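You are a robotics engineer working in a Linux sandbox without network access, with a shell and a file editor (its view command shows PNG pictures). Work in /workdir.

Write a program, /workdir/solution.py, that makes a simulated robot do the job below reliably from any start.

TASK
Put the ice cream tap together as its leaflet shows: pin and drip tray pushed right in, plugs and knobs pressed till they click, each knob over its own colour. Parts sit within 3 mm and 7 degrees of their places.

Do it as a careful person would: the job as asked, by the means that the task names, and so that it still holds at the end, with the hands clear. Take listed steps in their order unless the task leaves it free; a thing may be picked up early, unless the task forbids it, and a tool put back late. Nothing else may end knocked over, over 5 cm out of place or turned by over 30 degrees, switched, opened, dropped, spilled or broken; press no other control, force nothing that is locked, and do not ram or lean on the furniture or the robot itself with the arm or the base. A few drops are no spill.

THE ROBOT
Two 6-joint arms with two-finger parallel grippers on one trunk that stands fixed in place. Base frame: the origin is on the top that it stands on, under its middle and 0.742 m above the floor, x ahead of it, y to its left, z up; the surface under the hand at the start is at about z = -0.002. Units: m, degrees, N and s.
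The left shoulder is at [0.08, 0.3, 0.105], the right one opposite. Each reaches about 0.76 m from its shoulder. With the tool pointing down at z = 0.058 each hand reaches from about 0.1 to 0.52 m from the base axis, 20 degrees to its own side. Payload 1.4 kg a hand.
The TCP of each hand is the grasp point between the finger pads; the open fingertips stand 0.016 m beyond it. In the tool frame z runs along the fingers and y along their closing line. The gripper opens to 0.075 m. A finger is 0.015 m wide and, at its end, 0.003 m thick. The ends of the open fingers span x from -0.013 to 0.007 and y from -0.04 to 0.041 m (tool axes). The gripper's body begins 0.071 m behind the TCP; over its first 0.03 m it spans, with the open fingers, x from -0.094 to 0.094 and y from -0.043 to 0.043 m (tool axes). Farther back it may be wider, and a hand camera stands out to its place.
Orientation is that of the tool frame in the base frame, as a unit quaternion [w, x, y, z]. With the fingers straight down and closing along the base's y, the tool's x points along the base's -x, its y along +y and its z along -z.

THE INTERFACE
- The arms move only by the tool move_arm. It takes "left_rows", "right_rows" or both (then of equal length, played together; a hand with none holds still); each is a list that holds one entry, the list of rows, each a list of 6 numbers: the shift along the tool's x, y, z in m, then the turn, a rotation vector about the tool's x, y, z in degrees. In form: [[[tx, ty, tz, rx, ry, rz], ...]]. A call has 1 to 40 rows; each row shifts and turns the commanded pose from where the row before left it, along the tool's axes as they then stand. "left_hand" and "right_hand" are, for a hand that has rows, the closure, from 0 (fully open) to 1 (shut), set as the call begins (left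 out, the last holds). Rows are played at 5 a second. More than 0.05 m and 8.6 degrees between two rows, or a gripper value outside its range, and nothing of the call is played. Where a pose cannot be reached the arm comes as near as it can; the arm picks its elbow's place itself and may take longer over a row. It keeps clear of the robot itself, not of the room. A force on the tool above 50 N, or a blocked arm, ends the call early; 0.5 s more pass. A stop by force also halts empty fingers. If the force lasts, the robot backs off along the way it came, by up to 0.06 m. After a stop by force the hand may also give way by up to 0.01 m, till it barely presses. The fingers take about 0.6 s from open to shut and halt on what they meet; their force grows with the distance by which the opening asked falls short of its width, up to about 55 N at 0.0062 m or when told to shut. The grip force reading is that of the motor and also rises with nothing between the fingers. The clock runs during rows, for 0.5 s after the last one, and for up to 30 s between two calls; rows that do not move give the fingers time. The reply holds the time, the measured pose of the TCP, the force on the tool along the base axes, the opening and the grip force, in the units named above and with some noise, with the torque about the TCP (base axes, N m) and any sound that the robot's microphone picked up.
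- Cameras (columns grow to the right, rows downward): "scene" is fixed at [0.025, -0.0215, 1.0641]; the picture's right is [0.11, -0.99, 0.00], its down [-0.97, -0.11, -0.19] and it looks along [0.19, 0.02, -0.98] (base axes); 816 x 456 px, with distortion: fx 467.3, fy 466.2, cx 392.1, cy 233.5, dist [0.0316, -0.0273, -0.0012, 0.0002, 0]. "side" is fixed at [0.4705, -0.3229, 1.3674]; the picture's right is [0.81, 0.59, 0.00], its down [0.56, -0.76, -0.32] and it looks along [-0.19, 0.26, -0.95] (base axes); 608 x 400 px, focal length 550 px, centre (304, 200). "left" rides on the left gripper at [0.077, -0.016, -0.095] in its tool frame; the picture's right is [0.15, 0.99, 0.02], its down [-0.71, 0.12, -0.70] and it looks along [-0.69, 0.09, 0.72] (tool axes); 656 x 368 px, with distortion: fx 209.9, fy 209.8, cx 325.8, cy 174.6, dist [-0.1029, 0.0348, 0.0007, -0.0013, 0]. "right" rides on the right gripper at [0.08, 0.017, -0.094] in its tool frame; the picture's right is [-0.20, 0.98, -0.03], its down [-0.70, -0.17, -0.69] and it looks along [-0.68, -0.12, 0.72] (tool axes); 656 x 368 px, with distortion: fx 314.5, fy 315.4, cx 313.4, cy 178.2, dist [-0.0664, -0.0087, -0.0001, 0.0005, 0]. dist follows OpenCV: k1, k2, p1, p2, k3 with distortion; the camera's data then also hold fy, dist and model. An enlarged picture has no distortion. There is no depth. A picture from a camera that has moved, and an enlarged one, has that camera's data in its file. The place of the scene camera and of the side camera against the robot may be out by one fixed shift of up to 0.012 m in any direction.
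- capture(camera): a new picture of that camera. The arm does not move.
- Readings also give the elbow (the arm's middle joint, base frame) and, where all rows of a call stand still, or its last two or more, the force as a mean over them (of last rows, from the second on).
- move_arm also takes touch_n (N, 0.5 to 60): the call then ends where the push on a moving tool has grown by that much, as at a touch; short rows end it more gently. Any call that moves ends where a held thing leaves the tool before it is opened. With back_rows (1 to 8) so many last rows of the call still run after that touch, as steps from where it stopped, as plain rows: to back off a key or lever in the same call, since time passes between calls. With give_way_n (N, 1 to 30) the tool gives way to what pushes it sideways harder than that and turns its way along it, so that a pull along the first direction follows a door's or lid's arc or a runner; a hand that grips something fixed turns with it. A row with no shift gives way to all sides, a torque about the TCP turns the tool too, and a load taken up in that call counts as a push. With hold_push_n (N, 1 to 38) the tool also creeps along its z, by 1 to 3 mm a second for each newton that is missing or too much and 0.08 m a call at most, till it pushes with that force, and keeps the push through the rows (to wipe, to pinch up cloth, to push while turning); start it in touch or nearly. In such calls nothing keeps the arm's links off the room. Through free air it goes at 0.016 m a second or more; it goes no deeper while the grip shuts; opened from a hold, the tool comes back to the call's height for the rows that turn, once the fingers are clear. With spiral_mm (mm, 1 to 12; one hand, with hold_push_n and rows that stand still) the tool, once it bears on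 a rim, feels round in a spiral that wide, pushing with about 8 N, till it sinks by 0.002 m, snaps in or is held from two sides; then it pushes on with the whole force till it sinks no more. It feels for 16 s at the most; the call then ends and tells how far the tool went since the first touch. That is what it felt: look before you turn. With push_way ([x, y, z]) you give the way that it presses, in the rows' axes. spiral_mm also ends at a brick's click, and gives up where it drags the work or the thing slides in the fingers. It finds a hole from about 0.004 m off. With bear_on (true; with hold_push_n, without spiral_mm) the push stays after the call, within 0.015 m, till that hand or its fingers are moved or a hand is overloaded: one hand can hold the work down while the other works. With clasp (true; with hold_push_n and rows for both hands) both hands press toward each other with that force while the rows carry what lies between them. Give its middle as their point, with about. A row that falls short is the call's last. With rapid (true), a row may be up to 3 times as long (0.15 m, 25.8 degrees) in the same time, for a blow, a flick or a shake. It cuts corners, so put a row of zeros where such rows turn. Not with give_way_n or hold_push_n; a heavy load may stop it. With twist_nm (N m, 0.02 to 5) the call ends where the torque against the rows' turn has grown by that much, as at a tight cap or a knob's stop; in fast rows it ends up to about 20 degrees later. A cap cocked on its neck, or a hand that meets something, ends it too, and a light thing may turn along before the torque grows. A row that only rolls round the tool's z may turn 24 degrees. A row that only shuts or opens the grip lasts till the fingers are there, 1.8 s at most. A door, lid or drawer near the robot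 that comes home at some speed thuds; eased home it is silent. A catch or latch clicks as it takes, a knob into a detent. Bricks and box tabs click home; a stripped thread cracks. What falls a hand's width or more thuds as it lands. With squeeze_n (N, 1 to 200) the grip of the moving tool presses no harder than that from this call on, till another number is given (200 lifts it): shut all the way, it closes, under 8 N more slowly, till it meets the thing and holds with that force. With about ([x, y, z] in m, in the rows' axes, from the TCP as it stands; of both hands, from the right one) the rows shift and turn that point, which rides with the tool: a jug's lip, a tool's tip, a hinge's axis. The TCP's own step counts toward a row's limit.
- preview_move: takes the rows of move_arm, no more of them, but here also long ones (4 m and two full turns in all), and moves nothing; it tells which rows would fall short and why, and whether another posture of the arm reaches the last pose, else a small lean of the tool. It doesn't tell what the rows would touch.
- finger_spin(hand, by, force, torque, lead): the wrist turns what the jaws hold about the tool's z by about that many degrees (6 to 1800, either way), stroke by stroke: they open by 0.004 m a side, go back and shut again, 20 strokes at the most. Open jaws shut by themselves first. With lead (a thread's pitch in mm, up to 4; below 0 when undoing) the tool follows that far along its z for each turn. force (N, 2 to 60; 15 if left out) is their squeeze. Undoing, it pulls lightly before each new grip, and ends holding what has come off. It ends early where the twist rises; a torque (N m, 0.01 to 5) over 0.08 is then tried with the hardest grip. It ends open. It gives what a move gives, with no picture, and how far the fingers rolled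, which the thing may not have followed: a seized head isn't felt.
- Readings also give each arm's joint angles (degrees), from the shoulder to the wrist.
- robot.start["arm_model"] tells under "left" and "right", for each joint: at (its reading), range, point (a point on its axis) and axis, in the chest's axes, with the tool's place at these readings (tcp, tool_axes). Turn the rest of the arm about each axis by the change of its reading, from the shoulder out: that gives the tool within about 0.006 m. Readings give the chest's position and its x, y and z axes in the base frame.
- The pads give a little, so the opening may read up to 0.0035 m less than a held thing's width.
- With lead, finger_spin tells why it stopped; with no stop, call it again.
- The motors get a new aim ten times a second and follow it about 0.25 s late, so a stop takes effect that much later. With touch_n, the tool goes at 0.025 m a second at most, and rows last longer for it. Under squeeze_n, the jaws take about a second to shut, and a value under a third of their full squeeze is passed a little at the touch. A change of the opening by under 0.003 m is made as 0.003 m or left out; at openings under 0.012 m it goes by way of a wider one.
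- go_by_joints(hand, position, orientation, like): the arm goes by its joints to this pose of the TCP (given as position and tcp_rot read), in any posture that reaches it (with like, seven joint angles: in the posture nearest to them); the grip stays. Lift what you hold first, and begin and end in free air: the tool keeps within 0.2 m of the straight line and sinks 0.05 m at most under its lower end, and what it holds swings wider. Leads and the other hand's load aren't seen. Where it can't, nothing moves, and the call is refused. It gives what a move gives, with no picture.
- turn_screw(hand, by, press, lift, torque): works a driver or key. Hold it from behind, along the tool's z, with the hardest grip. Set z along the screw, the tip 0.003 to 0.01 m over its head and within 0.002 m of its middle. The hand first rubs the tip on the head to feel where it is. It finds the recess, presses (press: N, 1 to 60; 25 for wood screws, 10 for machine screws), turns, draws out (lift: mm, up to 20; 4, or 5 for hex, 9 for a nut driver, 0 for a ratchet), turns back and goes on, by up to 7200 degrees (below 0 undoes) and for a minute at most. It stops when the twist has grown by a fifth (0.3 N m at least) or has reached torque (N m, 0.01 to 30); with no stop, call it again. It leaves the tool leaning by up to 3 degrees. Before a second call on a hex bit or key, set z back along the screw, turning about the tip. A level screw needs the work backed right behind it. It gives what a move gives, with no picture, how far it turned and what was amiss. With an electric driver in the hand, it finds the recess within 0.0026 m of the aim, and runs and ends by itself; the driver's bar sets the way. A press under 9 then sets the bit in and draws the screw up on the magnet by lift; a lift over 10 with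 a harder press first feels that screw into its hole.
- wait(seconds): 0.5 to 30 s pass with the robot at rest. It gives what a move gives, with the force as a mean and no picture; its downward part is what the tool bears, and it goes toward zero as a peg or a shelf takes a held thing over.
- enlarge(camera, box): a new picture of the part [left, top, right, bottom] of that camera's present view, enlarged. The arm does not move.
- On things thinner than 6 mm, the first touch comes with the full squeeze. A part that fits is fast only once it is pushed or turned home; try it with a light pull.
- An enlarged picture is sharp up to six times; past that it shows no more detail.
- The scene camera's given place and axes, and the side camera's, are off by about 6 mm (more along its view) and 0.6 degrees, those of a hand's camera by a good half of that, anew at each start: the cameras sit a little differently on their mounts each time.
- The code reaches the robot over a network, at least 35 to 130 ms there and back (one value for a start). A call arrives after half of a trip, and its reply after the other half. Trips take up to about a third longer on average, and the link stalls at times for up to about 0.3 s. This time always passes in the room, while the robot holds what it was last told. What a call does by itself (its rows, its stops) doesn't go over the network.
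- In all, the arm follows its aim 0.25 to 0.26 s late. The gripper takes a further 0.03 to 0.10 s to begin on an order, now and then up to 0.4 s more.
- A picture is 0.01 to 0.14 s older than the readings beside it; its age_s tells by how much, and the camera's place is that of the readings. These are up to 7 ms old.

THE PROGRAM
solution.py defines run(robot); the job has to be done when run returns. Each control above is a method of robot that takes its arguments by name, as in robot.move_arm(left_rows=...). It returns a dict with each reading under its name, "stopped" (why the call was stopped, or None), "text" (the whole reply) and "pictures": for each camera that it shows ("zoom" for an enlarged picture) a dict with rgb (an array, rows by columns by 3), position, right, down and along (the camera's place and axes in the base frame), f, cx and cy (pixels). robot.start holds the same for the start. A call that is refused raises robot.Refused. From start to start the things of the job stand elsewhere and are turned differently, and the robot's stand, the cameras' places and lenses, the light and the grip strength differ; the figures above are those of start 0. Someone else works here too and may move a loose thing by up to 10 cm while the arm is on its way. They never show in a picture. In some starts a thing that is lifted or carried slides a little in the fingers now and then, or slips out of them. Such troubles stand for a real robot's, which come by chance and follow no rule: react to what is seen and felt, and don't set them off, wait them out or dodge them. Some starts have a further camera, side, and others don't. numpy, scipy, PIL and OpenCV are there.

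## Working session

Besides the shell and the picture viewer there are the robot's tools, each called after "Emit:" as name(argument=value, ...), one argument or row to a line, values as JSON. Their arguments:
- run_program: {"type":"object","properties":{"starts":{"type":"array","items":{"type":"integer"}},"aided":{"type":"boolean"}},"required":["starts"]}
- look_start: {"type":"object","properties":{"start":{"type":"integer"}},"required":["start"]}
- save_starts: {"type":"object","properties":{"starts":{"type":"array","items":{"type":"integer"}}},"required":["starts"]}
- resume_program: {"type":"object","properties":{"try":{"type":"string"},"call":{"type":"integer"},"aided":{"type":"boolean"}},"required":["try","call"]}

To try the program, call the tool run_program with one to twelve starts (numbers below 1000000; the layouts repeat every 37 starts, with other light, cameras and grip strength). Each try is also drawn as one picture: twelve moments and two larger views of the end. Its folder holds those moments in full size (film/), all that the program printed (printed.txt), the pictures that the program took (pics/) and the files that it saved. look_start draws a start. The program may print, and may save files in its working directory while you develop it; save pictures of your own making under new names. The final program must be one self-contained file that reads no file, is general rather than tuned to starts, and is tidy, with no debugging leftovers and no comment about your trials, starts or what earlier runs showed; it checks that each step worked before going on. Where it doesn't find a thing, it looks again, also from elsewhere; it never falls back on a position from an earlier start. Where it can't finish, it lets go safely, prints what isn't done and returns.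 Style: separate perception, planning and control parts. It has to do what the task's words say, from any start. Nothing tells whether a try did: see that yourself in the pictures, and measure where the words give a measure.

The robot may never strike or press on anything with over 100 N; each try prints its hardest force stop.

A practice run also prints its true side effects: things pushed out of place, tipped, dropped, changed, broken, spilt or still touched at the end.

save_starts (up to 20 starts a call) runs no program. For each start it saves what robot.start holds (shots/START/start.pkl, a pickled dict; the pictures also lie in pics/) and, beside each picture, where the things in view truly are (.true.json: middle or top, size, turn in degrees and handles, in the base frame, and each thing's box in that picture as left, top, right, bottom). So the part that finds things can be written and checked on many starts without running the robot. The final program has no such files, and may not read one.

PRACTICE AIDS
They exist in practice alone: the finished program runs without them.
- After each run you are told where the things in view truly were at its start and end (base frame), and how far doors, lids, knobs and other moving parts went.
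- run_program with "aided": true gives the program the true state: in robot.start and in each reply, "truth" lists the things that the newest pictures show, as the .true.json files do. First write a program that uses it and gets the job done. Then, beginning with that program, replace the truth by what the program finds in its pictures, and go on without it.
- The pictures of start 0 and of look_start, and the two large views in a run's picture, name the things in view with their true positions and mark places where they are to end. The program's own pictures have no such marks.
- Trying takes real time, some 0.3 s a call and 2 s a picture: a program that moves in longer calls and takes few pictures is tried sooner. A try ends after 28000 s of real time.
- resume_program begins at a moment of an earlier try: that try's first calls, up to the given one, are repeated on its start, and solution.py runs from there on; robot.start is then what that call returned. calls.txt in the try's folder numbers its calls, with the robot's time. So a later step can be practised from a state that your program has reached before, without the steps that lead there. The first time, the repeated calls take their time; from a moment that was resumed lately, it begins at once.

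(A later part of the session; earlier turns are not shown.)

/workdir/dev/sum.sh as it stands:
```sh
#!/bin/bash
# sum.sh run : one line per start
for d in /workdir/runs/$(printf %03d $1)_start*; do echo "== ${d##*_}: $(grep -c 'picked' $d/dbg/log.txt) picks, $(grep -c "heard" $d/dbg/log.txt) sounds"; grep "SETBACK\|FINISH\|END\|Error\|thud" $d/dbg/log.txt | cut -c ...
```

Emit:
run_program(
  starts=[56,16,39,40,41,42,44,45,48,49,50,52],
)

```text
start 56: the program ran to its end; ended at 2006 s after 1252 calls; force stops 0; side effects: none; picture: runs/024_start56/film.png
truly, at the start (base frame, m): draw valve middle [0.52, -0.233, 0.044], turned -145.0 degrees; draw lever middle [0.248, -0.477, 0.032], turned 83.0 degrees; draw valve middle [0.351, -0.216, 0.044], turned 110.0 degrees; draw lever middle [0.382, -0.179, 0.032], turned 50.0 degrees; draw valve middle [0.41, -0.486, 0.044], turned 77.0 degrees; draw lever middle [0.527, -0.491, 0.032], turned 56.0 degrees; pivot pin middle [0.472, -0.547, 0.006], turned -174.0 degrees; drip tray middle [0.275, -0.338, 0.01], turned -86.0 degrees; lever knob middle [0.397, -0.104, 0.012], turned 12.0 degrees; lever knob middle [0.24, -0.141, 0.012], turned -71.0 degrees; lever knob middle [0.478, -0.156, 0.012], turned -131.0 degrees; bleed plug middle [0.293, -0.096, 0.01], turned -15.0 degrees; bleed plug middle [0.49, -0.106, 0.01], turned 150.0 degrees; glasswasher sump middle [0.318, 0.334, 0.072], turned -91.0 degrees; ice cream tap middle [0.426, -0.346, 0.069], turned -80.0 degrees; leaflet middle [0.567, 0.354, 0.132], turned -82.0 degrees
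truly, at the end (base frame, m): draw valve middle [0.431, -0.287, 0.107], turned -141.0 degrees; draw lever middle [0.413, -0.346, 0.149], turned -81.0 degrees; draw valve middle [0.448, -0.398, 0.107], turned 158.0 degrees; draw lever middle [0.422, -0.402, 0.149], turned -81.0 degrees; draw valve middle [0.44, -0.343, 0.107], turned 42.0 degrees; draw lever middle [0.405, -0.291, 0.149], turned -81.0 degrees; pivot pin middle [0.408, -0.363, 0.126], turned -81.0 degrees; drip tray middle [0.397, -0.35, 0.018], turned -82.0 degrees; lever knob middle [0.398, -0.292, 0.191], turned -156.0 degrees; lever knob middle [0.406, -0.347, 0.191], turned -171.0 degrees; lever knob middle [0.414, -0.403, 0.191], turned 146.0 degrees; bleed plug middle [0.488, -0.392, 0.114], turned 95.0 degrees; bleed plug middle [0.472, -0.281, 0.114], turned 99.0 degrees; glasswasher sump middle [0.318, 0.334, 0.072], turned -91.0 degrees; ice cream tap middle [0.424, -0.345, 0.069], turned -82.0 degrees; leaflet middle [0.567, 0.354, 0.132], turned -82.0 degrees
Setback: the valve does not go home
Setback: the right arm was stopped: stopped in row 4 (right hand): the held thing left the tool; the commanded pose is now the measured one
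The tap is put together.

start 16: the program ran to its end; ended at 1425 s after 977 calls; force stops 0; side effects: none; picture: runs/024_start16/film.png
truly, at the start (base frame, m): draw valve middle [0.266, -0.206, 0.034], turned -91.0 degrees; draw lever middle [0.16, 0.126, 0.023], turned 91.0 degrees; draw valve middle [0.229, 0.081, 0.034], turned 169.0 degrees; draw lever middle [0.382, 0.096, 0.023], turned 27.0 degrees; draw valve middle [0.28, 0.213, 0.034], turned 106.0 degrees; draw lever middle [0.159, -0.229, 0.023], turned 134.0 degrees; pivot pin middle [0.299, -0.25, 0.0], turned 169.0 degrees; drip tray middle [0.151, -0.099, 0.003], turned -114.0 degrees; lever knob middle [0.294, 0.161, 0.005], turned -104.0 degrees; lever knob middle [0.246, 0.152, 0.009], turned 94.0 degrees; lever knob middle [0.379, 0.161, 0.005], turned -179.0 degrees; bleed plug middle [0.355, 0.255, 0.003], turned -95.0 degrees; bleed plug middle [0.419, 0.258, 0.003], turned -21.0 degrees; spindle nut middle [0.353, 0.342, 0.003], turned 74.0 degrees; sump filter middle [0.476, 0.355, 0.022], turned 96.0 degrees; rinse jet middle [0.391, 0.415, 0.003], turned 40.0 degrees
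truly, at the end (base frame, m): draw valve middle [0.345, -0.096, 0.091], turned -109.0 degrees; draw lever middle [0.328, -0.042, 0.129], turned -98.0 degrees; draw valve middle [0.352, -0.045, 0.091], turned 97.0 degrees; draw lever middle [0.335, 0.009, 0.129], turned -97.0 degrees; draw valve middle [0.358, 0.006, 0.091], turned 103.0 degrees; draw lever middle [0.321, -0.092, 0.129], turned -98.0 degrees; pivot pin middle [0.319, -0.054, 0.108], turned -98.0 degrees; drip tray middle [0.313, -0.041, 0.01], turned -98.0 degrees; lever knob middle [0.328, 0.01, 0.168], turned 169.0 degrees; lever knob middle [0.321, -0.041, 0.168], turned 4.0 degrees; lever knob middle [0.314, -0.091, 0.168], turned -173.0 degrees; bleed plug middle [0.395, 0.001, 0.097], turned 56.0 degrees; bleed plug middle [0.381, -0.101, 0.097], turned 61.0 degrees; thumb nut middle [0.192, -0.393, 0.095], turned -89.0 degrees; pump cover middle [0.193, -0.452, 0.069], turned -89.0 degrees; thumb nut middle [0.193, -0.511, 0.095], turned -89.0 degrees
The tap is put together.

start 39: the program ran to its end; ended at 1415 s after 982 calls; force stops 0; side effects: none; picture: runs/024_start39/film.png
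truly, at the start (base frame, m): draw valve middle [0.161, 0.088, 0.033], turned 163.0 degrees; draw lever middle [0.366, -0.194, 0.023], turned -79.0 degrees; draw valve middle [0.425, -0.192, 0.033], turned 36.0 degrees; draw lever middle [0.13, -0.167, 0.023], turned 35.0 degrees; draw valve middle [0.399, 0.167, 0.033], turned 121.0 degrees; draw lever middle [0.471, 0.059, 0.023], turned -56.0 degrees; pivot pin middle [0.365, -0.243, -0.003], turned -179.0 degrees; drip tray middle [0.146, -0.024, 0.001], turned 177.0 degrees; lever knob middle [0.195, 0.165, 0.003], turned -149.0 degrees; lever knob middle [0.369, 0.206, 0.003], turned -123.0 degrees; lever knob middle [0.342, 0.148, 0.003], turned 159.0 degrees; bleed plug middle [0.155, 0.244, 0.001], turned 155.0 degrees; bleed plug middle [0.237, 0.256, 0.001], turned 37.0 degrees; sump filter middle [0.399, 0.311, 0.021], turned 89.0 degrees; spindle nut middle [0.332, 0.284, 0.0], turned 62.0 degrees; rinse jet middle [0.415, 0.411, 0.0], turned 146.0 degrees
truly, at the end (base frame, m): draw valve middle [0.372, -0.093, 0.095], turned 102.0 degrees; draw lever middle [0.347, -0.094, 0.136], turned -89.0 degrees; draw valve middle [0.371, -0.038, 0.095], turned 13.0 degrees; draw lever middle [0.346, -0.038, 0.136], turned -89.0 degrees; draw valve middle [0.371, 0.016, 0.095], turned 158.0 degrees; draw lever middle [0.345, 0.016, 0.136], turned -90.0 degrees; pivot pin middle [0.339, -0.053, 0.113], turned -89.0 degrees; drip tray middle [0.33, -0.037, 0.009], turned -89.0 degrees; lever knob middle [0.338, 0.016, 0.177], turned -165.0 degrees; lever knob middle [0.339, -0.039, 0.177], turned 92.0 degrees; lever knob middle [0.339, -0.094, 0.177], turned -163.0 degrees; bleed plug middle [0.412,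 -0.092, 0.102], turned -71.0 degrees; bleed plug middle [0.41, 0.017, 0.102], turned 76.0 degrees; thumb nut middle [0.218, -0.424, 0.09], turned -54.0 degrees; pump cover middle [0.251, -0.471, 0.065], turned -54.0 degrees; thumb nut middle [0.285, -0.518, 0.09], turned -54.0 degrees
The tap is put together.

start 40: the program ran to its end; ended at 2268 s after 1421 calls; force stops 0; side effects: none; picture: runs/024_start40/film.png
truly, at the start (base frame, m): draw valve middle [0.18, -0.22, 0.038], turned 115.0 degrees; draw lever middle [0.314, 0.131, 0.027], turned 6.0 degrees; draw valve middle [0.277, -0.379, 0.038], turned 42.0 degrees; draw lever middle [0.15, 0.18, 0.027], turned 158.0 degrees; draw valve middle [0.323, 0.231, 0.038], turned 118.0 degrees; draw lever middle [0.421, -0.222, 0.027], turned 83.0 degrees; pivot pin middle [0.359, -0.286, 0.002], turned 160.0 degrees; drip tray middle [0.169, -0.023, 0.005], turned 81.0 degrees; lever knob middle [0.44, 0.054, 0.012], turned 56.0 degrees; lever knob middle [0.509, 0.111, 0.008], turned 129.0 degrees; lever knob middle [0.358, 0.123, 0.008], turned -44.0 degrees; bleed plug middle [0.542, 0.154, 0.005], turned 120.0 degrees; bleed plug middle [0.399, 0.21, 0.005], turned 81.0 degrees; spindle nut middle [0.4, 0.287, 0.005], turned 134.0 degrees; rinse jet middle [0.396, 0.337, 0.004], turned 116.0 degrees; sump filter middle [0.483, 0.267, 0.023], turned 59.0 degrees
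truly, at the end (base frame, m): draw valve middle [0.399, -0.083, 0.101], turned 105.0 degrees; draw lever middle [0.363, -0.133, 0.142], turned -101.0 degrees; draw valve middle [0.389, -0.137, 0.101], turned 106.0 degrees; draw lever middle [0.384, -0.023, 0.142], turned -101.0 degrees; draw valve middle [0.41, -0.028, 0.101], turned 157.0 degrees; draw lever middle [0.374, -0.077, 0.142], turned -101.0 degrees; pivot pin middle [0.364, -0.091, 0.119], turned -101.0 degrees; drip tray middle [0.357, -0.075, 0.013], turned 79.0 degrees; lever knob middle [0.377, -0.022, 0.183], turned 130.0 degrees; lever knob middle [0.366, -0.076, 0.183], turned 174.0 degrees; lever knob middle [0.356, -0.131, 0.183], turned -109.0 degrees; bleed plug middle [0.428, -0.144, 0.107], turned -125.0 degrees; bleed plug middle [0.449, -0.036, 0.107], turned 80.0 degrees; thumb nut middle [0.203, -0.43, 0.102], turned -116.0 degrees; pump cover middle [0.175, -0.485, 0.074], turned -116.0 degrees; roller retainer middle [0.181, -0.488, 0.075], turned -116.0 degrees
Setback: the left arm was stopped: stopped in row 19 (right hand): the held thing left the tool; the commanded pose is now the measured one
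Setback: the lever cannot be brought to its seat
Setback: the left arm cannot reach there
The tap is put together.

start 41: the program ran to its end; ended at 1458 s after 978 calls; force stops 0; side effects: none; picture: runs/024_start41/film.png
truly, at the start (base frame, m): draw valve middle [0.508, -0.162, 0.034], turned -20.0 degrees; draw lever middle [0.252, -0.02, 0.023], turned -81.0 degrees; draw valve middle [0.226, 0.054, 0.034], turned 125.0 degrees; draw lever middle [0.495, -0.123, 0.023], turned 124.0 degrees; draw valve middle [0.379, 0.162, 0.034], turned 127.0 degrees; draw lever middle [0.496, 0.343, 0.023], turned 179.0 degrees; pivot pin middle [0.394, -0.166, -0.001], turned -175.0 degrees; drip tray middle [0.15, 0.034, 0.002], turned 103.0 degrees; lever knob middle [0.442, 0.266, 0.009], turned 108.0 degrees; lever knob middle [0.476, 0.151, 0.004], turned 75.0 degrees; lever knob middle [0.247, 0.144, 0.004], turned 22.0 degrees; bleed plug middle [0.201, 0.215, 0.002], turned 97.0 degrees; bleed plug middle [0.296, 0.294, 0.002], turned 48.0 degrees; sump filter middle [0.371, 0.336, 0.02], turned 86.0 degrees; thumb nut middle [0.293, -0.359, 0.098], turned -74.0 degrees; pump roller middle [0.333, -0.411, 0.052], turned 106.0 degrees
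truly, at the end (base frame, m): draw valve middle [0.392, -0.025, 0.094], turned 75.0 degrees; draw lever middle [0.368, -0.028, 0.134], turned -82.0 degrees; draw valve middle [0.385, 0.028, 0.094], turned 161.0 degrees; draw lever middle [0.36, 0.025, 0.134], turned -82.0 degrees; draw valve middle [0.378, 0.081, 0.094], turned -139.0 degrees; draw lever middle [0.352, 0.078, 0.134], turned -83.0 degrees; pivot pin middle [0.355, 0.01, 0.112], turned -82.0 degrees; drip tray middle [0.339, 0.023, 0.01], turned 97.0 degrees; lever knob middle [0.345, 0.077, 0.174], turned 90.0 degrees; lever knob middle [0.353, 0.024, 0.174], turned 103.0 degrees; lever knob middle [0.361, -0.029, 0.174], turned 113.0 degrees; bleed plug middle [0.431, -0.019, 0.101], turned 65.0 degrees; bleed plug middle [0.416, 0.087, 0.101], turned 79.0 degrees; thumb nut middle [0.293, -0.359, 0.098], turned -74.0 degrees; thumb nut middle [0.328, -0.476, 0.098], turned -74.0 degrees; pump cover middle [0.311, -0.418, 0.071], turned -74.0 degrees
The tap is put together.

start 42: the program ran to its end; ended at 1645 s after 1076 calls; force stops 0; side effects: none; picture: runs/024_start42/film.png
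truly, at the start (base frame, m): draw valve middle [0.268, 0.063, 0.039], turned -87.0 degrees; draw lever middle [0.177, 0.086, 0.029], turned -148.0 degrees; draw valve middle [0.418, -0.158, 0.039], turned -15.0 degrees; draw lever middle [0.46, 0.198, 0.029], turned -114.0 degrees; draw valve middle [0.511, 0.0, 0.039], turned -75.0 degrees; draw lever middle [0.367, 0.129, 0.029], turned -28.0 degrees; pivot pin middle [0.419, -0.242, 0.004], turned -162.0 degrees; drip tray middle [0.271, -0.089, 0.008], turned -78.0 degrees; lever knob middle [0.28, 0.118, 0.01], turned -168.0 degrees; lever knob middle [0.31, 0.156, 0.01], turned -49.0 degrees; lever knob middle [0.454, 0.14, 0.01], turned -131.0 degrees; bleed plug middle [0.243, 0.157, 0.008], turned -11.0 degrees; bleed plug middle [0.389, 0.248, 0.008], turned -32.0 degrees; sump filter middle [0.365, 0.316, 0.024], turned 131.0 degrees; thumb nut middle [0.391, -0.424, 0.101], turned -74.0 degrees; pump roller middle [0.339, -0.316, 0.01], turned 97.0 degrees
truly, at the end (base frame, m): draw valve middle [0.422, -0.078, 0.098], turned -92.0 degrees; draw lever middle [0.385, -0.033, 0.137], turned -76.0 degrees; draw valve middle [0.409, -0.027, 0.098], turned -93.0 degrees; draw lever middle [0.373, 0.018, 0.137], turned -76.0 degrees; draw valve middle [0.396, 0.023, 0.098], turned 33.0 degrees; draw lever middle [0.398, -0.083, 0.137], turned -76.0 degrees; pivot pin middle [0.382, -0.048, 0.115], turned -76.0 degrees; drip tray middle [0.37, -0.037, 0.015], turned -76.0 degrees; lever knob middle [0.366, 0.016, 0.176], turned 75.0 degrees; lever knob middle [0.379, -0.034, 0.176], turned 164.0 degrees; lever knob middle [0.391, -0.085, 0.176], turned 115.0 degrees; bleed plug middle [0.458, -0.069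, 0.104], turned 86.0 degrees; bleed plug middle [0.433, 0.033, 0.104], turned 13.0 degrees; thumb nut middle [0.391, -0.424, 0.101], turned -74.0 degrees; pump cover middle [0.408, -0.482, 0.075], turned -74.0 degrees; roller retainer middle [0.413, -0.48, 0.076], turned -74.0 degrees
Setback: the pin does not go home
The tap is put together.

start 44: the program ran to its end; ended at 1515 s after 1045 calls; force stops 0; side effects: none; picture: runs/024_start44/film.png
truly, at the start (base frame, m): draw valve middle [0.129, -0.004, 0.043], turned -144.0 degrees; draw lever middle [0.2, 0.015, 0.031], turned 111.0 degrees; draw valve middle [0.15, -0.068, 0.043], turned -97.0 degrees; draw lever middle [0.381, -0.384, 0.031], turned -70.0 degrees; draw valve middle [0.131, -0.148, 0.043], turned -176.0 degrees; draw lever middle [0.324, 0.089, 0.031], turned -40.0 degrees; pivot pin middle [0.439, -0.314, 0.004], turned -174.0 degrees; drip tray middle [0.253, -0.128, 0.008], turned -80.0 degrees; lever knob middle [0.453, 0.119, 0.01], turned -30.0 degrees; lever knob middle [0.431, 0.072, 0.01], turned -103.0 degrees; lever knob middle [0.355, 0.026, 0.01], turned -89.0 degrees; bleed plug middle [0.27, 0.103, 0.008], turned 82.0 degrees; bleed plug middle [0.403, 0.197, 0.008], turned -25.0 degrees; sump filter middle [0.438, 0.25, 0.025], turned 61.0 degrees; rinse jet middle [0.359, 0.333, 0.006], turned 102.0 degrees; rinse jet middle [0.316, 0.293, 0.006], turned 62.0 degrees
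truly, at the end (base frame, m): draw valve middle [0.412, -0.055, 0.11], turned 172.0 degrees; draw lever middle [0.407, -0.178, 0.154], turned -79.0 degrees; draw valve middle [0.422, -0.114, 0.11], turned 172.0 degrees; draw lever middle [0.395, -0.119, 0.154], turned -79.0 degrees; draw valve middle [0.434, -0.172, 0.11], turned 166.0 degrees; draw lever middle [0.384, -0.061, 0.154], turned -79.0 degrees; pivot pin middle [0.391, -0.136, 0.13], turned -79.0 degrees; drip tray middle [0.378, -0.121, 0.016], turned 101.0 degrees; lever knob middle [0.377, -0.062, 0.199], turned 131.0 degrees; lever knob middle [0.388, -0.12, 0.199], turned 171.0 degrees; lever knob middle [0.399, -0.18, 0.199], turned 144.0 degrees; bleed plug middle [0.454, -0.047, 0.117], turned 97.0 degrees; bleed plug middle [0.476, -0.164, 0.117], turned -33.0 degrees; thumb nut middle [0.332, -0.498, 0.098], turned -46.0 degrees; rinse arm middle [0.307, 0.372, 0.008], turned -170.0 degrees; pump cover middle [0.373, -0.541, 0.072], turned -46.0 degrees
The tap is put together.

start 45: the program ran to its end; ended at 1459 s after 1003 calls; force stops 0; side effects: none; picture: runs/024_start45/film.png
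truly, at the start (base frame, m): draw valve middle [0.234, 0.172, 0.036], turned -51.0 degrees; draw lever middle [0.386, -0.11, 0.025], turned -153.0 degrees; draw valve middle [0.165, -0.172, 0.036], turned -37.0 degrees; draw lever middle [0.39, 0.19, 0.025], turned -123.0 degrees; draw valve middle [0.156, 0.209, 0.036], turned 0.0 degrees; draw lever middle [0.328, -0.262, 0.025], turned 149.0 degrees; pivot pin middle [0.353, -0.157, 0.0], turned 176.0 degrees; drip tray middle [0.165, 0.03, 0.003], turned -73.0 degrees; lever knob middle [0.263, 0.216, 0.006], turned 84.0 degrees; lever knob middle [0.33, 0.246, 0.006], turned -118.0 degrees; lever knob middle [0.178, 0.256, 0.006], turned 1.0 degrees; bleed plug middle [0.294, 0.316, 0.004], turned 20.0 degrees; bleed plug middle [0.498, 0.351, 0.004], turned 0.0 degrees; thumb nut middle [0.224, -0.373, 0.098], turned -75.0 degrees; sump filter middle [0.382, 0.393, 0.022], turned 86.0 degrees; pump roller middle [0.213, -0.315, 0.005], turned 62.0 degrees
truly, at the end (base frame, m): draw valve middle [0.354, 0.031, 0.097], turned -51.0 degrees; draw lever middle [0.322, 0.081, 0.137], turned -81.0 degrees; draw valve middle [0.362, -0.023, 0.097], turned -37.0 degrees; draw lever middle [0.329, 0.027, 0.137], turned -82.0 degrees; draw valve middle [0.347, 0.084, 0.097], turned -9.0 degrees; draw lever middle [0.337, -0.027, 0.137], turned -82.0 degrees; pivot pin middle [0.324, 0.011, 0.115], turned -82.0 degrees; drip tray middle [0.313, 0.025, 0.011], turned -82.0 degrees; lever knob middle [0.315, 0.08, 0.178], turned 174.0 degrees; lever knob middle [0.322, 0.026, 0.178], turned 174.0 degrees; lever knob middle [0.33, -0.028, 0.178], turned 173.0 degrees; bleed plug middle [0.401, -0.017, 0.103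], turned 83.0 degrees; bleed plug middle [0.385, 0.09, 0.103], turned 81.0 degrees; thumb nut middle [0.224, -0.373, 0.098], turned -75.0 degrees; pump cover middle [0.239, -0.432, 0.071], turned -75.0 degrees; thumb nut middle [0.255, -0.49, 0.098], turned -75.0 degrees
The tap is put together.

start 48: the program ran to its end; ended at 1540 s after 981 calls; force stops 0; side effects: none; picture: runs/024_start48/film.png
truly, at the start (base frame, m): draw valve middle [0.446, 0.146, 0.035], turned -4.0 degrees; draw lever middle [0.471, -0.184, 0.025], turned 84.0 degrees; draw valve middle [0.308, 0.084, 0.035], turned -51.0 degrees; draw lever middle [0.382, 0.203, 0.025], turned 104.0 degrees; draw valve middle [0.405, -0.187, 0.035], turned -138.0 degrees; draw lever middle [0.266, -0.264, 0.025], turned 132.0 degrees; pivot pin middle [0.418, -0.242, 0.001], turned -170.0 degrees; drip tray middle [0.175, -0.005, 0.004], turned -49.0 degrees; lever knob middle [0.342, 0.15, 0.006], turned -64.0 degrees; lever knob middle [0.401, 0.13, 0.006], turned -93.0 degrees; lever knob middle [0.288, 0.155, 0.006], turned 125.0 degrees; bleed plug middle [0.21, 0.255, 0.004], turned 159.0 degrees; bleed plug middle [0.426, 0.268, 0.004], turned -36.0 degrees; spindle nut middle [0.334, 0.319, 0.004], turned 145.0 degrees; sump filter middle [0.411, 0.384, 0.024], turned 133.0 degrees; pump roller middle [0.292, -0.305, 0.005], turned 51.0 degrees
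truly, at the end (base frame, m): draw valve middle [0.387, 0.026, 0.095], turned 64.0 degrees; draw lever middle [0.374, -0.031, 0.134], turned -77.0 degrees; draw valve middle [0.41, -0.076, 0.095], turned -131.0 degrees; draw lever middle [0.363, 0.021, 0.134], turned -77.0 degrees; draw valve middle [0.399, -0.025, 0.095], turned -163.0 degrees; draw lever middle [0.386, -0.082, 0.134], turned -77.0 degrees; pivot pin middle [0.37, -0.045, 0.112], turned -77.0 degrees; drip tray middle [0.359, -0.035, 0.011], turned -77.0 degrees; lever knob middle [0.356, 0.019, 0.173], turned 133.0 degrees; lever knob middle [0.368, -0.032, 0.173], turned 113.0 degrees; lever knob middle [0.379, -0.084, 0.173], turned -166.0 degrees; bleed plug middle [0.447, -0.068, 0.101], turned 73.0 degrees; bleed plug middle [0.424, 0.035, 0.101], turned 69.0 degrees; thumb nut middle [0.279, -0.446, 0.094], turned -17.0 degrees; pump cover middle [0.334, -0.464, 0.068], turned -17.0 degrees; roller retainer middle [0.336, -0.458, 0.069], turned -18.0 degrees
The tap is put together.

start 49: the program ran to its end; ended at 2444 s after 1375 calls; force stops 0; side effects: none; picture: runs/024_start49/film.png
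truly, at the start (base frame, m): draw valve middle [0.307, 0.234, 0.038], turned -111.0 degrees; draw lever middle [0.366, -0.393, 0.027], turned -48.0 degrees; draw valve middle [0.501, -0.194, 0.038], turned 45.0 degrees; draw lever middle [0.319, 0.09, 0.027], turned 28.0 degrees; draw valve middle [0.514, -0.1, 0.038], turned 21.0 degrees; draw lever middle [0.438, -0.209, 0.027], turned 118.0 degrees; pivot pin middle [0.422, -0.276, 0.001], turned -171.0 degrees; drip tray middle [0.194, -0.043, 0.004], turned 87.0 degrees; lever knob middle [0.426, 0.089, 0.007], turned 159.0 degrees; lever knob middle [0.196, 0.105, 0.007], turned 48.0 degrees; lever knob middle [0.38, 0.172, 0.007], turned -112.0 degrees; bleed plug middle [0.289, 0.177, 0.004], turned 49.0 degrees; bleed plug middle [0.48, 0.248, 0.004], turned 175.0 degrees; sump filter middle [0.405, 0.292, 0.024], turned 141.0 degrees; rinse jet middle [0.426, 0.369, 0.002], turned 132.0 degrees; rinse jet middle [0.342, 0.358, 0.002], turned 62.0 degrees
truly, at the end (base frame, m): draw valve middle [0.403, -0.007, 0.101], turned -134.0 degrees; draw lever middle [0.384, -0.12, 0.143], turned -86.0 degrees; draw valve middle [0.411, -0.118, 0.101], turned 34.0 degrees; draw lever middle [0.377, -0.008, 0.143], turned -86.0 degrees; draw valve middle [0.407, -0.062, 0.101], turned -32.0 degrees; draw lever middle [0.38, -0.064, 0.143], turned -86.0 degrees; pivot pin middle [0.374, -0.079, 0.12], turned -86.0 degrees; drip tray middle [0.34, -0.066, 0.012], turned 112.0 degrees; lever knob middle [0.369, -0.008, 0.184], turned 89.0 degrees; lever knob middle [0.373, -0.065, 0.184], turned 169.0 degrees; lever knob middle [0.377, -0.12, 0.184], turned 154.0 degrees; bleed plug middle [0.443, -0.004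, 0.108], turned 68.0 degrees; bleed plug middle [0.451, -0.115, 0.108], turned -68.0 degrees; thumb nut middle [0.349, -0.472, 0.094], turned -87.0 degrees; pump cover middle [0.352, -0.53, 0.068], turned -87.0 degrees; roller retainer middle [0.358, -0.53, 0.069], turned -87.0 degrees
Setback: the fingers meet something over the valve
Setback: the vanilla knob keeps slipping in the fingers
Setback: the drip tray is not seen in its seat
Setback: a part is not in sight
Setback: a part is not in sight
Setback: a part is not in sight
Not done: drip tray

start 50: the program ran to its end; ended at 1752 s after 1102 calls; force stops 0; side effects: none; picture: runs/024_start50/film.png
truly, at the start (base frame, m): draw valve middle [0.113, -0.023, 0.037], turned 126.0 degrees; draw lever middle [0.101, -0.15, 0.026], turned 137.0 degrees; draw valve middle [0.17, 0.061, 0.037], turned -103.0 degrees; draw lever middle [0.465, 0.069, 0.026], turned 65.0 degrees; draw valve middle [0.231, -0.219, 0.037], turned -70.0 degrees; draw lever middle [0.539, 0.118, 0.026], turned 36.0 degrees; pivot pin middle [0.313, -0.302, 0.001], turned 173.0 degrees; drip tray middle [0.224, -0.061, 0.004], turned -96.0 degrees; lever knob middle [0.483, 0.108, 0.007], turned 178.0 degrees; lever knob middle [0.251, 0.116, 0.007], turned 121.0 degrees; lever knob middle [0.371, 0.107, 0.007], turned 90.0 degrees; bleed plug middle [0.292, 0.195, 0.005], turned -89.0 degrees; bleed plug middle [0.37, 0.21, 0.005], turned -136.0 degrees; spindle nut middle [0.356, 0.3, 0.005], turned 92.0 degrees; rinse jet middle [0.398, 0.335, 0.004], turned 103.0 degrees; rinse jet middle [0.444, 0.276, 0.004], turned 126.0 degrees
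truly, at the end (base frame, m): draw valve middle [0.372, -0.098, 0.098], turned -30.0 degrees; draw lever middle [0.354, -0.042, 0.138], turned -98.0 degrees; draw valve middle [0.365, -0.152, 0.098], turned 165.0 degrees; draw lever middle [0.347, -0.095, 0.138], turned -97.0 degrees; draw valve middle [0.379, -0.045, 0.098], turned -63.0 degrees; draw lever middle [0.34, -0.149, 0.138], turned -98.0 degrees; pivot pin middle [0.338, -0.109, 0.116], turned -97.0 degrees; drip tray middle [0.331, -0.093, 0.012], turned -97.0 degrees; lever knob middle [0.347, -0.041, 0.179], turned 68.0 degrees; lever knob middle [0.34, -0.094, 0.179], turned 109.0 degrees; lever knob middle [0.333, -0.148, 0.179], turned 98.0 degrees; bleed plug middle [0.418, -0.05, 0.104], turned 67.0 degrees; bleed plug middle [0.404, -0.157, 0.104], turned -115.0 degrees; thumb nut middle [0.217, -0.44, 0.096], turned -122.0 degrees; pump cover middle [0.186, -0.49, 0.07], turned -122.0 degrees; roller retainer middle [0.191, -0.493, 0.071], turned -122.0 degrees
Setback: the plug is not where it was
Setback: the berry knob is not where it was
The tap is put together.

start 52: the program ran to its end; ended at 1401 s after 995 calls; force stops 0; side effects: none; picture: runs/024_start52/film.png
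truly, at the start (base frame, m): draw valve middle [0.475, -0.106, 0.035], turned 122.0 degrees; draw lever middle [0.084, -0.171, 0.024], turned 158.0 degrees; draw valve middle [0.197, 0.14, 0.035], turned -40.0 degrees; draw lever middle [0.313, -0.305, 0.024], turned -49.0 degrees; draw valve middle [0.348, 0.123, 0.035], turned 172.0 degrees; draw lever middle [0.202, 0.307, 0.024], turned -79.0 degrees; pivot pin middle [0.349, -0.234, -0.002], turned -165.0 degrees; drip tray middle [0.212, -0.128, 0.002], turned 89.0 degrees; lever knob middle [0.442, 0.123, 0.004], turned -100.0 degrees; lever knob middle [0.37, 0.167, 0.004], turned -106.0 degrees; lever knob middle [0.195, 0.075, 0.004], turned -139.0 degrees; bleed plug middle [0.29, 0.27, 0.002], turned 146.0 degrees; bleed plug middle [0.377, 0.275, 0.002], turned 2.0 degrees; sump filter middle [0.476, 0.307, 0.022], turned 106.0 degrees; spindle nut middle [0.333, 0.33, 0.002], turned 132.0 degrees; rinse jet middle [0.446, 0.391, 0.001], turned 78.0 degrees
truly, at the end (base frame, m): draw valve middle [0.374, -0.095, 0.099], turned 93.0 degrees; draw lever middle [0.35, -0.038, 0.141], turned -92.0 degrees; draw valve middle [0.376, -0.039, 0.099], turned -145.0 degrees; draw lever middle [0.348, -0.094, 0.141], turned -92.0 degrees; draw valve middle [0.378, 0.017, 0.099], turned -137.0 degrees; draw lever middle [0.352, 0.018, 0.141], turned -92.0 degrees; pivot pin middle [0.342, -0.052, 0.117], turned -92.0 degrees; drip tray middle [0.333, -0.036, 0.01], turned 88.0 degrees; lever knob middle [0.345, 0.018, 0.182], turned 144.0 degrees; lever knob middle [0.343, -0.038, 0.182], turned 148.0 degrees; lever knob middle [0.341, -0.093, 0.182], turned 163.0 degrees; bleed plug middle [0.419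, 0.016, 0.105], turned 56.0 degrees; bleed plug middle [0.415, -0.097, 0.105], turned -114.0 degrees; thumb nut middle [0.191, -0.416, 0.095], turned -100.0 degrees; pump cover middle [0.18, -0.475, 0.068], turned -100.0 degrees; roller retainer middle [0.186, -0.477, 0.069], turned -100.0 degrees
The tap is put together.
```

```bash
cd /workdir && cp -r src /tmp/src_024 && dev/sum.sh 024 2>&1 | cut -c1-220 | tail -60; grep -c leant runs/024_*/dbg/calls.txt
```

```text
== start1: 0 picks, 0 sounds
[170 444s] SETBACK a part is not in sight
[218 549s] SETBACK the tap is not in sight
[264 648s] SETBACK the tap is not in sight
[266 650s] FINISH ['valve', 'valve', 'valve', 'plug', 'plug', 'lever', 'lever', 'lever', 'pin', 'vanilla knob', 'berry knob', 'cocoa knob', 'drip tray']
[266 650s] END real 594 cpu 153 pics 120
== start2: 10 picks, 2 sounds
[506 779s] SETBACK the lever is not seen in the fingers
[663 1081s] SETBACK a part is not in sight
[873 1467s] SETBACK a lever has shifted
[932 1617s] SETBACK the right arm was stopped: it found no way there; nothing moved
[937 1632s] FINISH ['lever', 'pin', 'vanilla knob', 'berry knob', 'cocoa knob', 'drip tray']
[937 1632s] END real 1611 cpu 239 pics 263
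== start3: 17 picks, 5 sounds
[664 934s] SETBACK the cocoa knob is not where it was
[733 1074s] SETBACK the left arm cannot reach there
[1124 1628s] FINISH []
[1124 1628s] END real 1613 cpu 150 pics 252
== start5: 18 picks, 5 sounds
[462 683s] SETBACK the tap is not where it was
[655 999s] SETBACK the pin cannot be seated as it is held
[999 1477s] SETBACK no free way for the right arm
[1213 1814s] FINISH []
[1213 1814s] END real 1778 cpu 227 pics 298
== start7: 17 picks, 2 sounds
[66 162s] SETBACK the right arm was stopped: stopped in row 3 (right hand): the held thing left the tool; the commanded pose is now the measured one
[258 519s] SETBACK the left arm did not get where it was sent
[704 1241s] SETBACK the fingers meet something over the lever
[886 1564s] SETBACK the lever does not go in
[1136 1950s] SETBACK the lever does not go in
[1331 2277s] SETBACK the lever does not go in
[1541 2623s] SETBACK the lever does not go in
[1561 2654s] FINISH ['lever', 'pin', 'vanilla knob', 'berry knob', 'cocoa knob', 'drip tray']
[1561 2654s] END real 2634 cpu 326 pics 392
== start9: 16 picks, 5 sounds
[765 1106s] SETBACK the tap is not where it was
[1147 1690s] FINISH []
[1147 1690s] END real 1809 cpu 174 pics 260
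runs/024_start16/dbg/calls.txt:0
runs/024_start39/dbg/calls.txt:0
runs/024_start40/dbg/calls.txt:0
runs/024_start41/dbg/calls.txt:0
runs/024_start42/dbg/calls.txt:0
runs/024_start44/dbg/calls.txt:0
runs/024_start45/dbg/calls.txt:0
runs/024_start48/dbg/calls.txt:0
runs/024_start49/dbg/calls.txt:0
runs/024_start50/dbg/calls.txt:0
runs/024_start52/dbg/calls.txt:0
runs/024_start56/dbg/calls.txt:0
```

```bash
cd /workdir && grep -n "tray" runs/024_start49/dbg/log.txt | cut -c1-200 | head -60
```

```text
893:[1056 1715s] transfer drip tray [-43.   0.   8.] right 0.6 lean 0 None
896:[1061 1726s] recognise drip tray 0.76 1.0 [ 0.212 -0.041  0.003] (0.69, array([  -1.6,    1.6,    1.7,    0.1,   -0.9, -179.9]))
901:[1069 1737s] picked drip tray miss 1.0 width 2.4
957:[1140 1839s] SETBACK the drip tray is not seen in its seat
1001:[1193 1959s] checked drip tray False False False
1005:[1197 1980s] recognise drip tray 0.23 1.0 [ 0.698 -0.341  0.002] (0.23, array([ 3.4,  2.6, -0. , -0. ,  0. , -1.4]))
1009:[1202 1994s] recognise drip tray 0.33 1.0 [ 0.086 -0.301  0.001] None
1013:[1207 2012s] recognise drip tray 0.07 1.0 [0.015 0.048 0.002] None
1016:[1211 2023s] recognise drip tray 0.39 1.0 [0.082 0.274 0.001] None
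1020:[1216 2039s] recognise drip tray 0.16 1.0 [-0.041 -0.316  0.003] None
1026:[1220 2050s] checked drip tray False False False
1072:[1272 2170s] recognise drip tray 0.33 1.0 [ 0.75  -0.339  0.002] (0.26, array([ -50.7,   24.2,    0. ,    0. ,    0.1, -117.8]))
1075:[1276 2182s] recognise drip tray 0.39 1.0 [ 0.362 -0.058  0.003] None
1079:[1281 2198s] recognise drip tray 0.34 1.0 [ 0.086 -0.302  0.001] None
1084:[1287 2217s] recognise drip tray 0.13 1.0 [0.013 0.043 0.002] None
1087:[1291 2226s] recognise drip tray 0.24 1.0 [0.072 0.356 0.002] None
1094:[1296 2242s] checked drip tray False False False
1138:[1348 2361s] recognise drip tray 0.32 1.0 [ 0.749 -0.34   0.002] (0.26, array([ 51. , -25.7,  -0. ,  -0. ,  -0. ,  61.8]))
1141:[1352 2373s] recognise drip tray 0.42 1.0 [ 0.362 -0.058  0.003] None
1145:[1357 2389s] recognise drip tray 0.34 1.0 [ 0.086 -0.302  0.001] None
1149:[1362 2407s] recognise drip tray 0.06 1.0 [0.024 0.048 0.002] None
1152:[1366 2416s] recognise drip tray 0.36 1.0 [0.084 0.273 0.002] None
1159:[1371 2432s] checked drip tray False False False
1164:[1375 2444s] FINISH ['drip tray']
```

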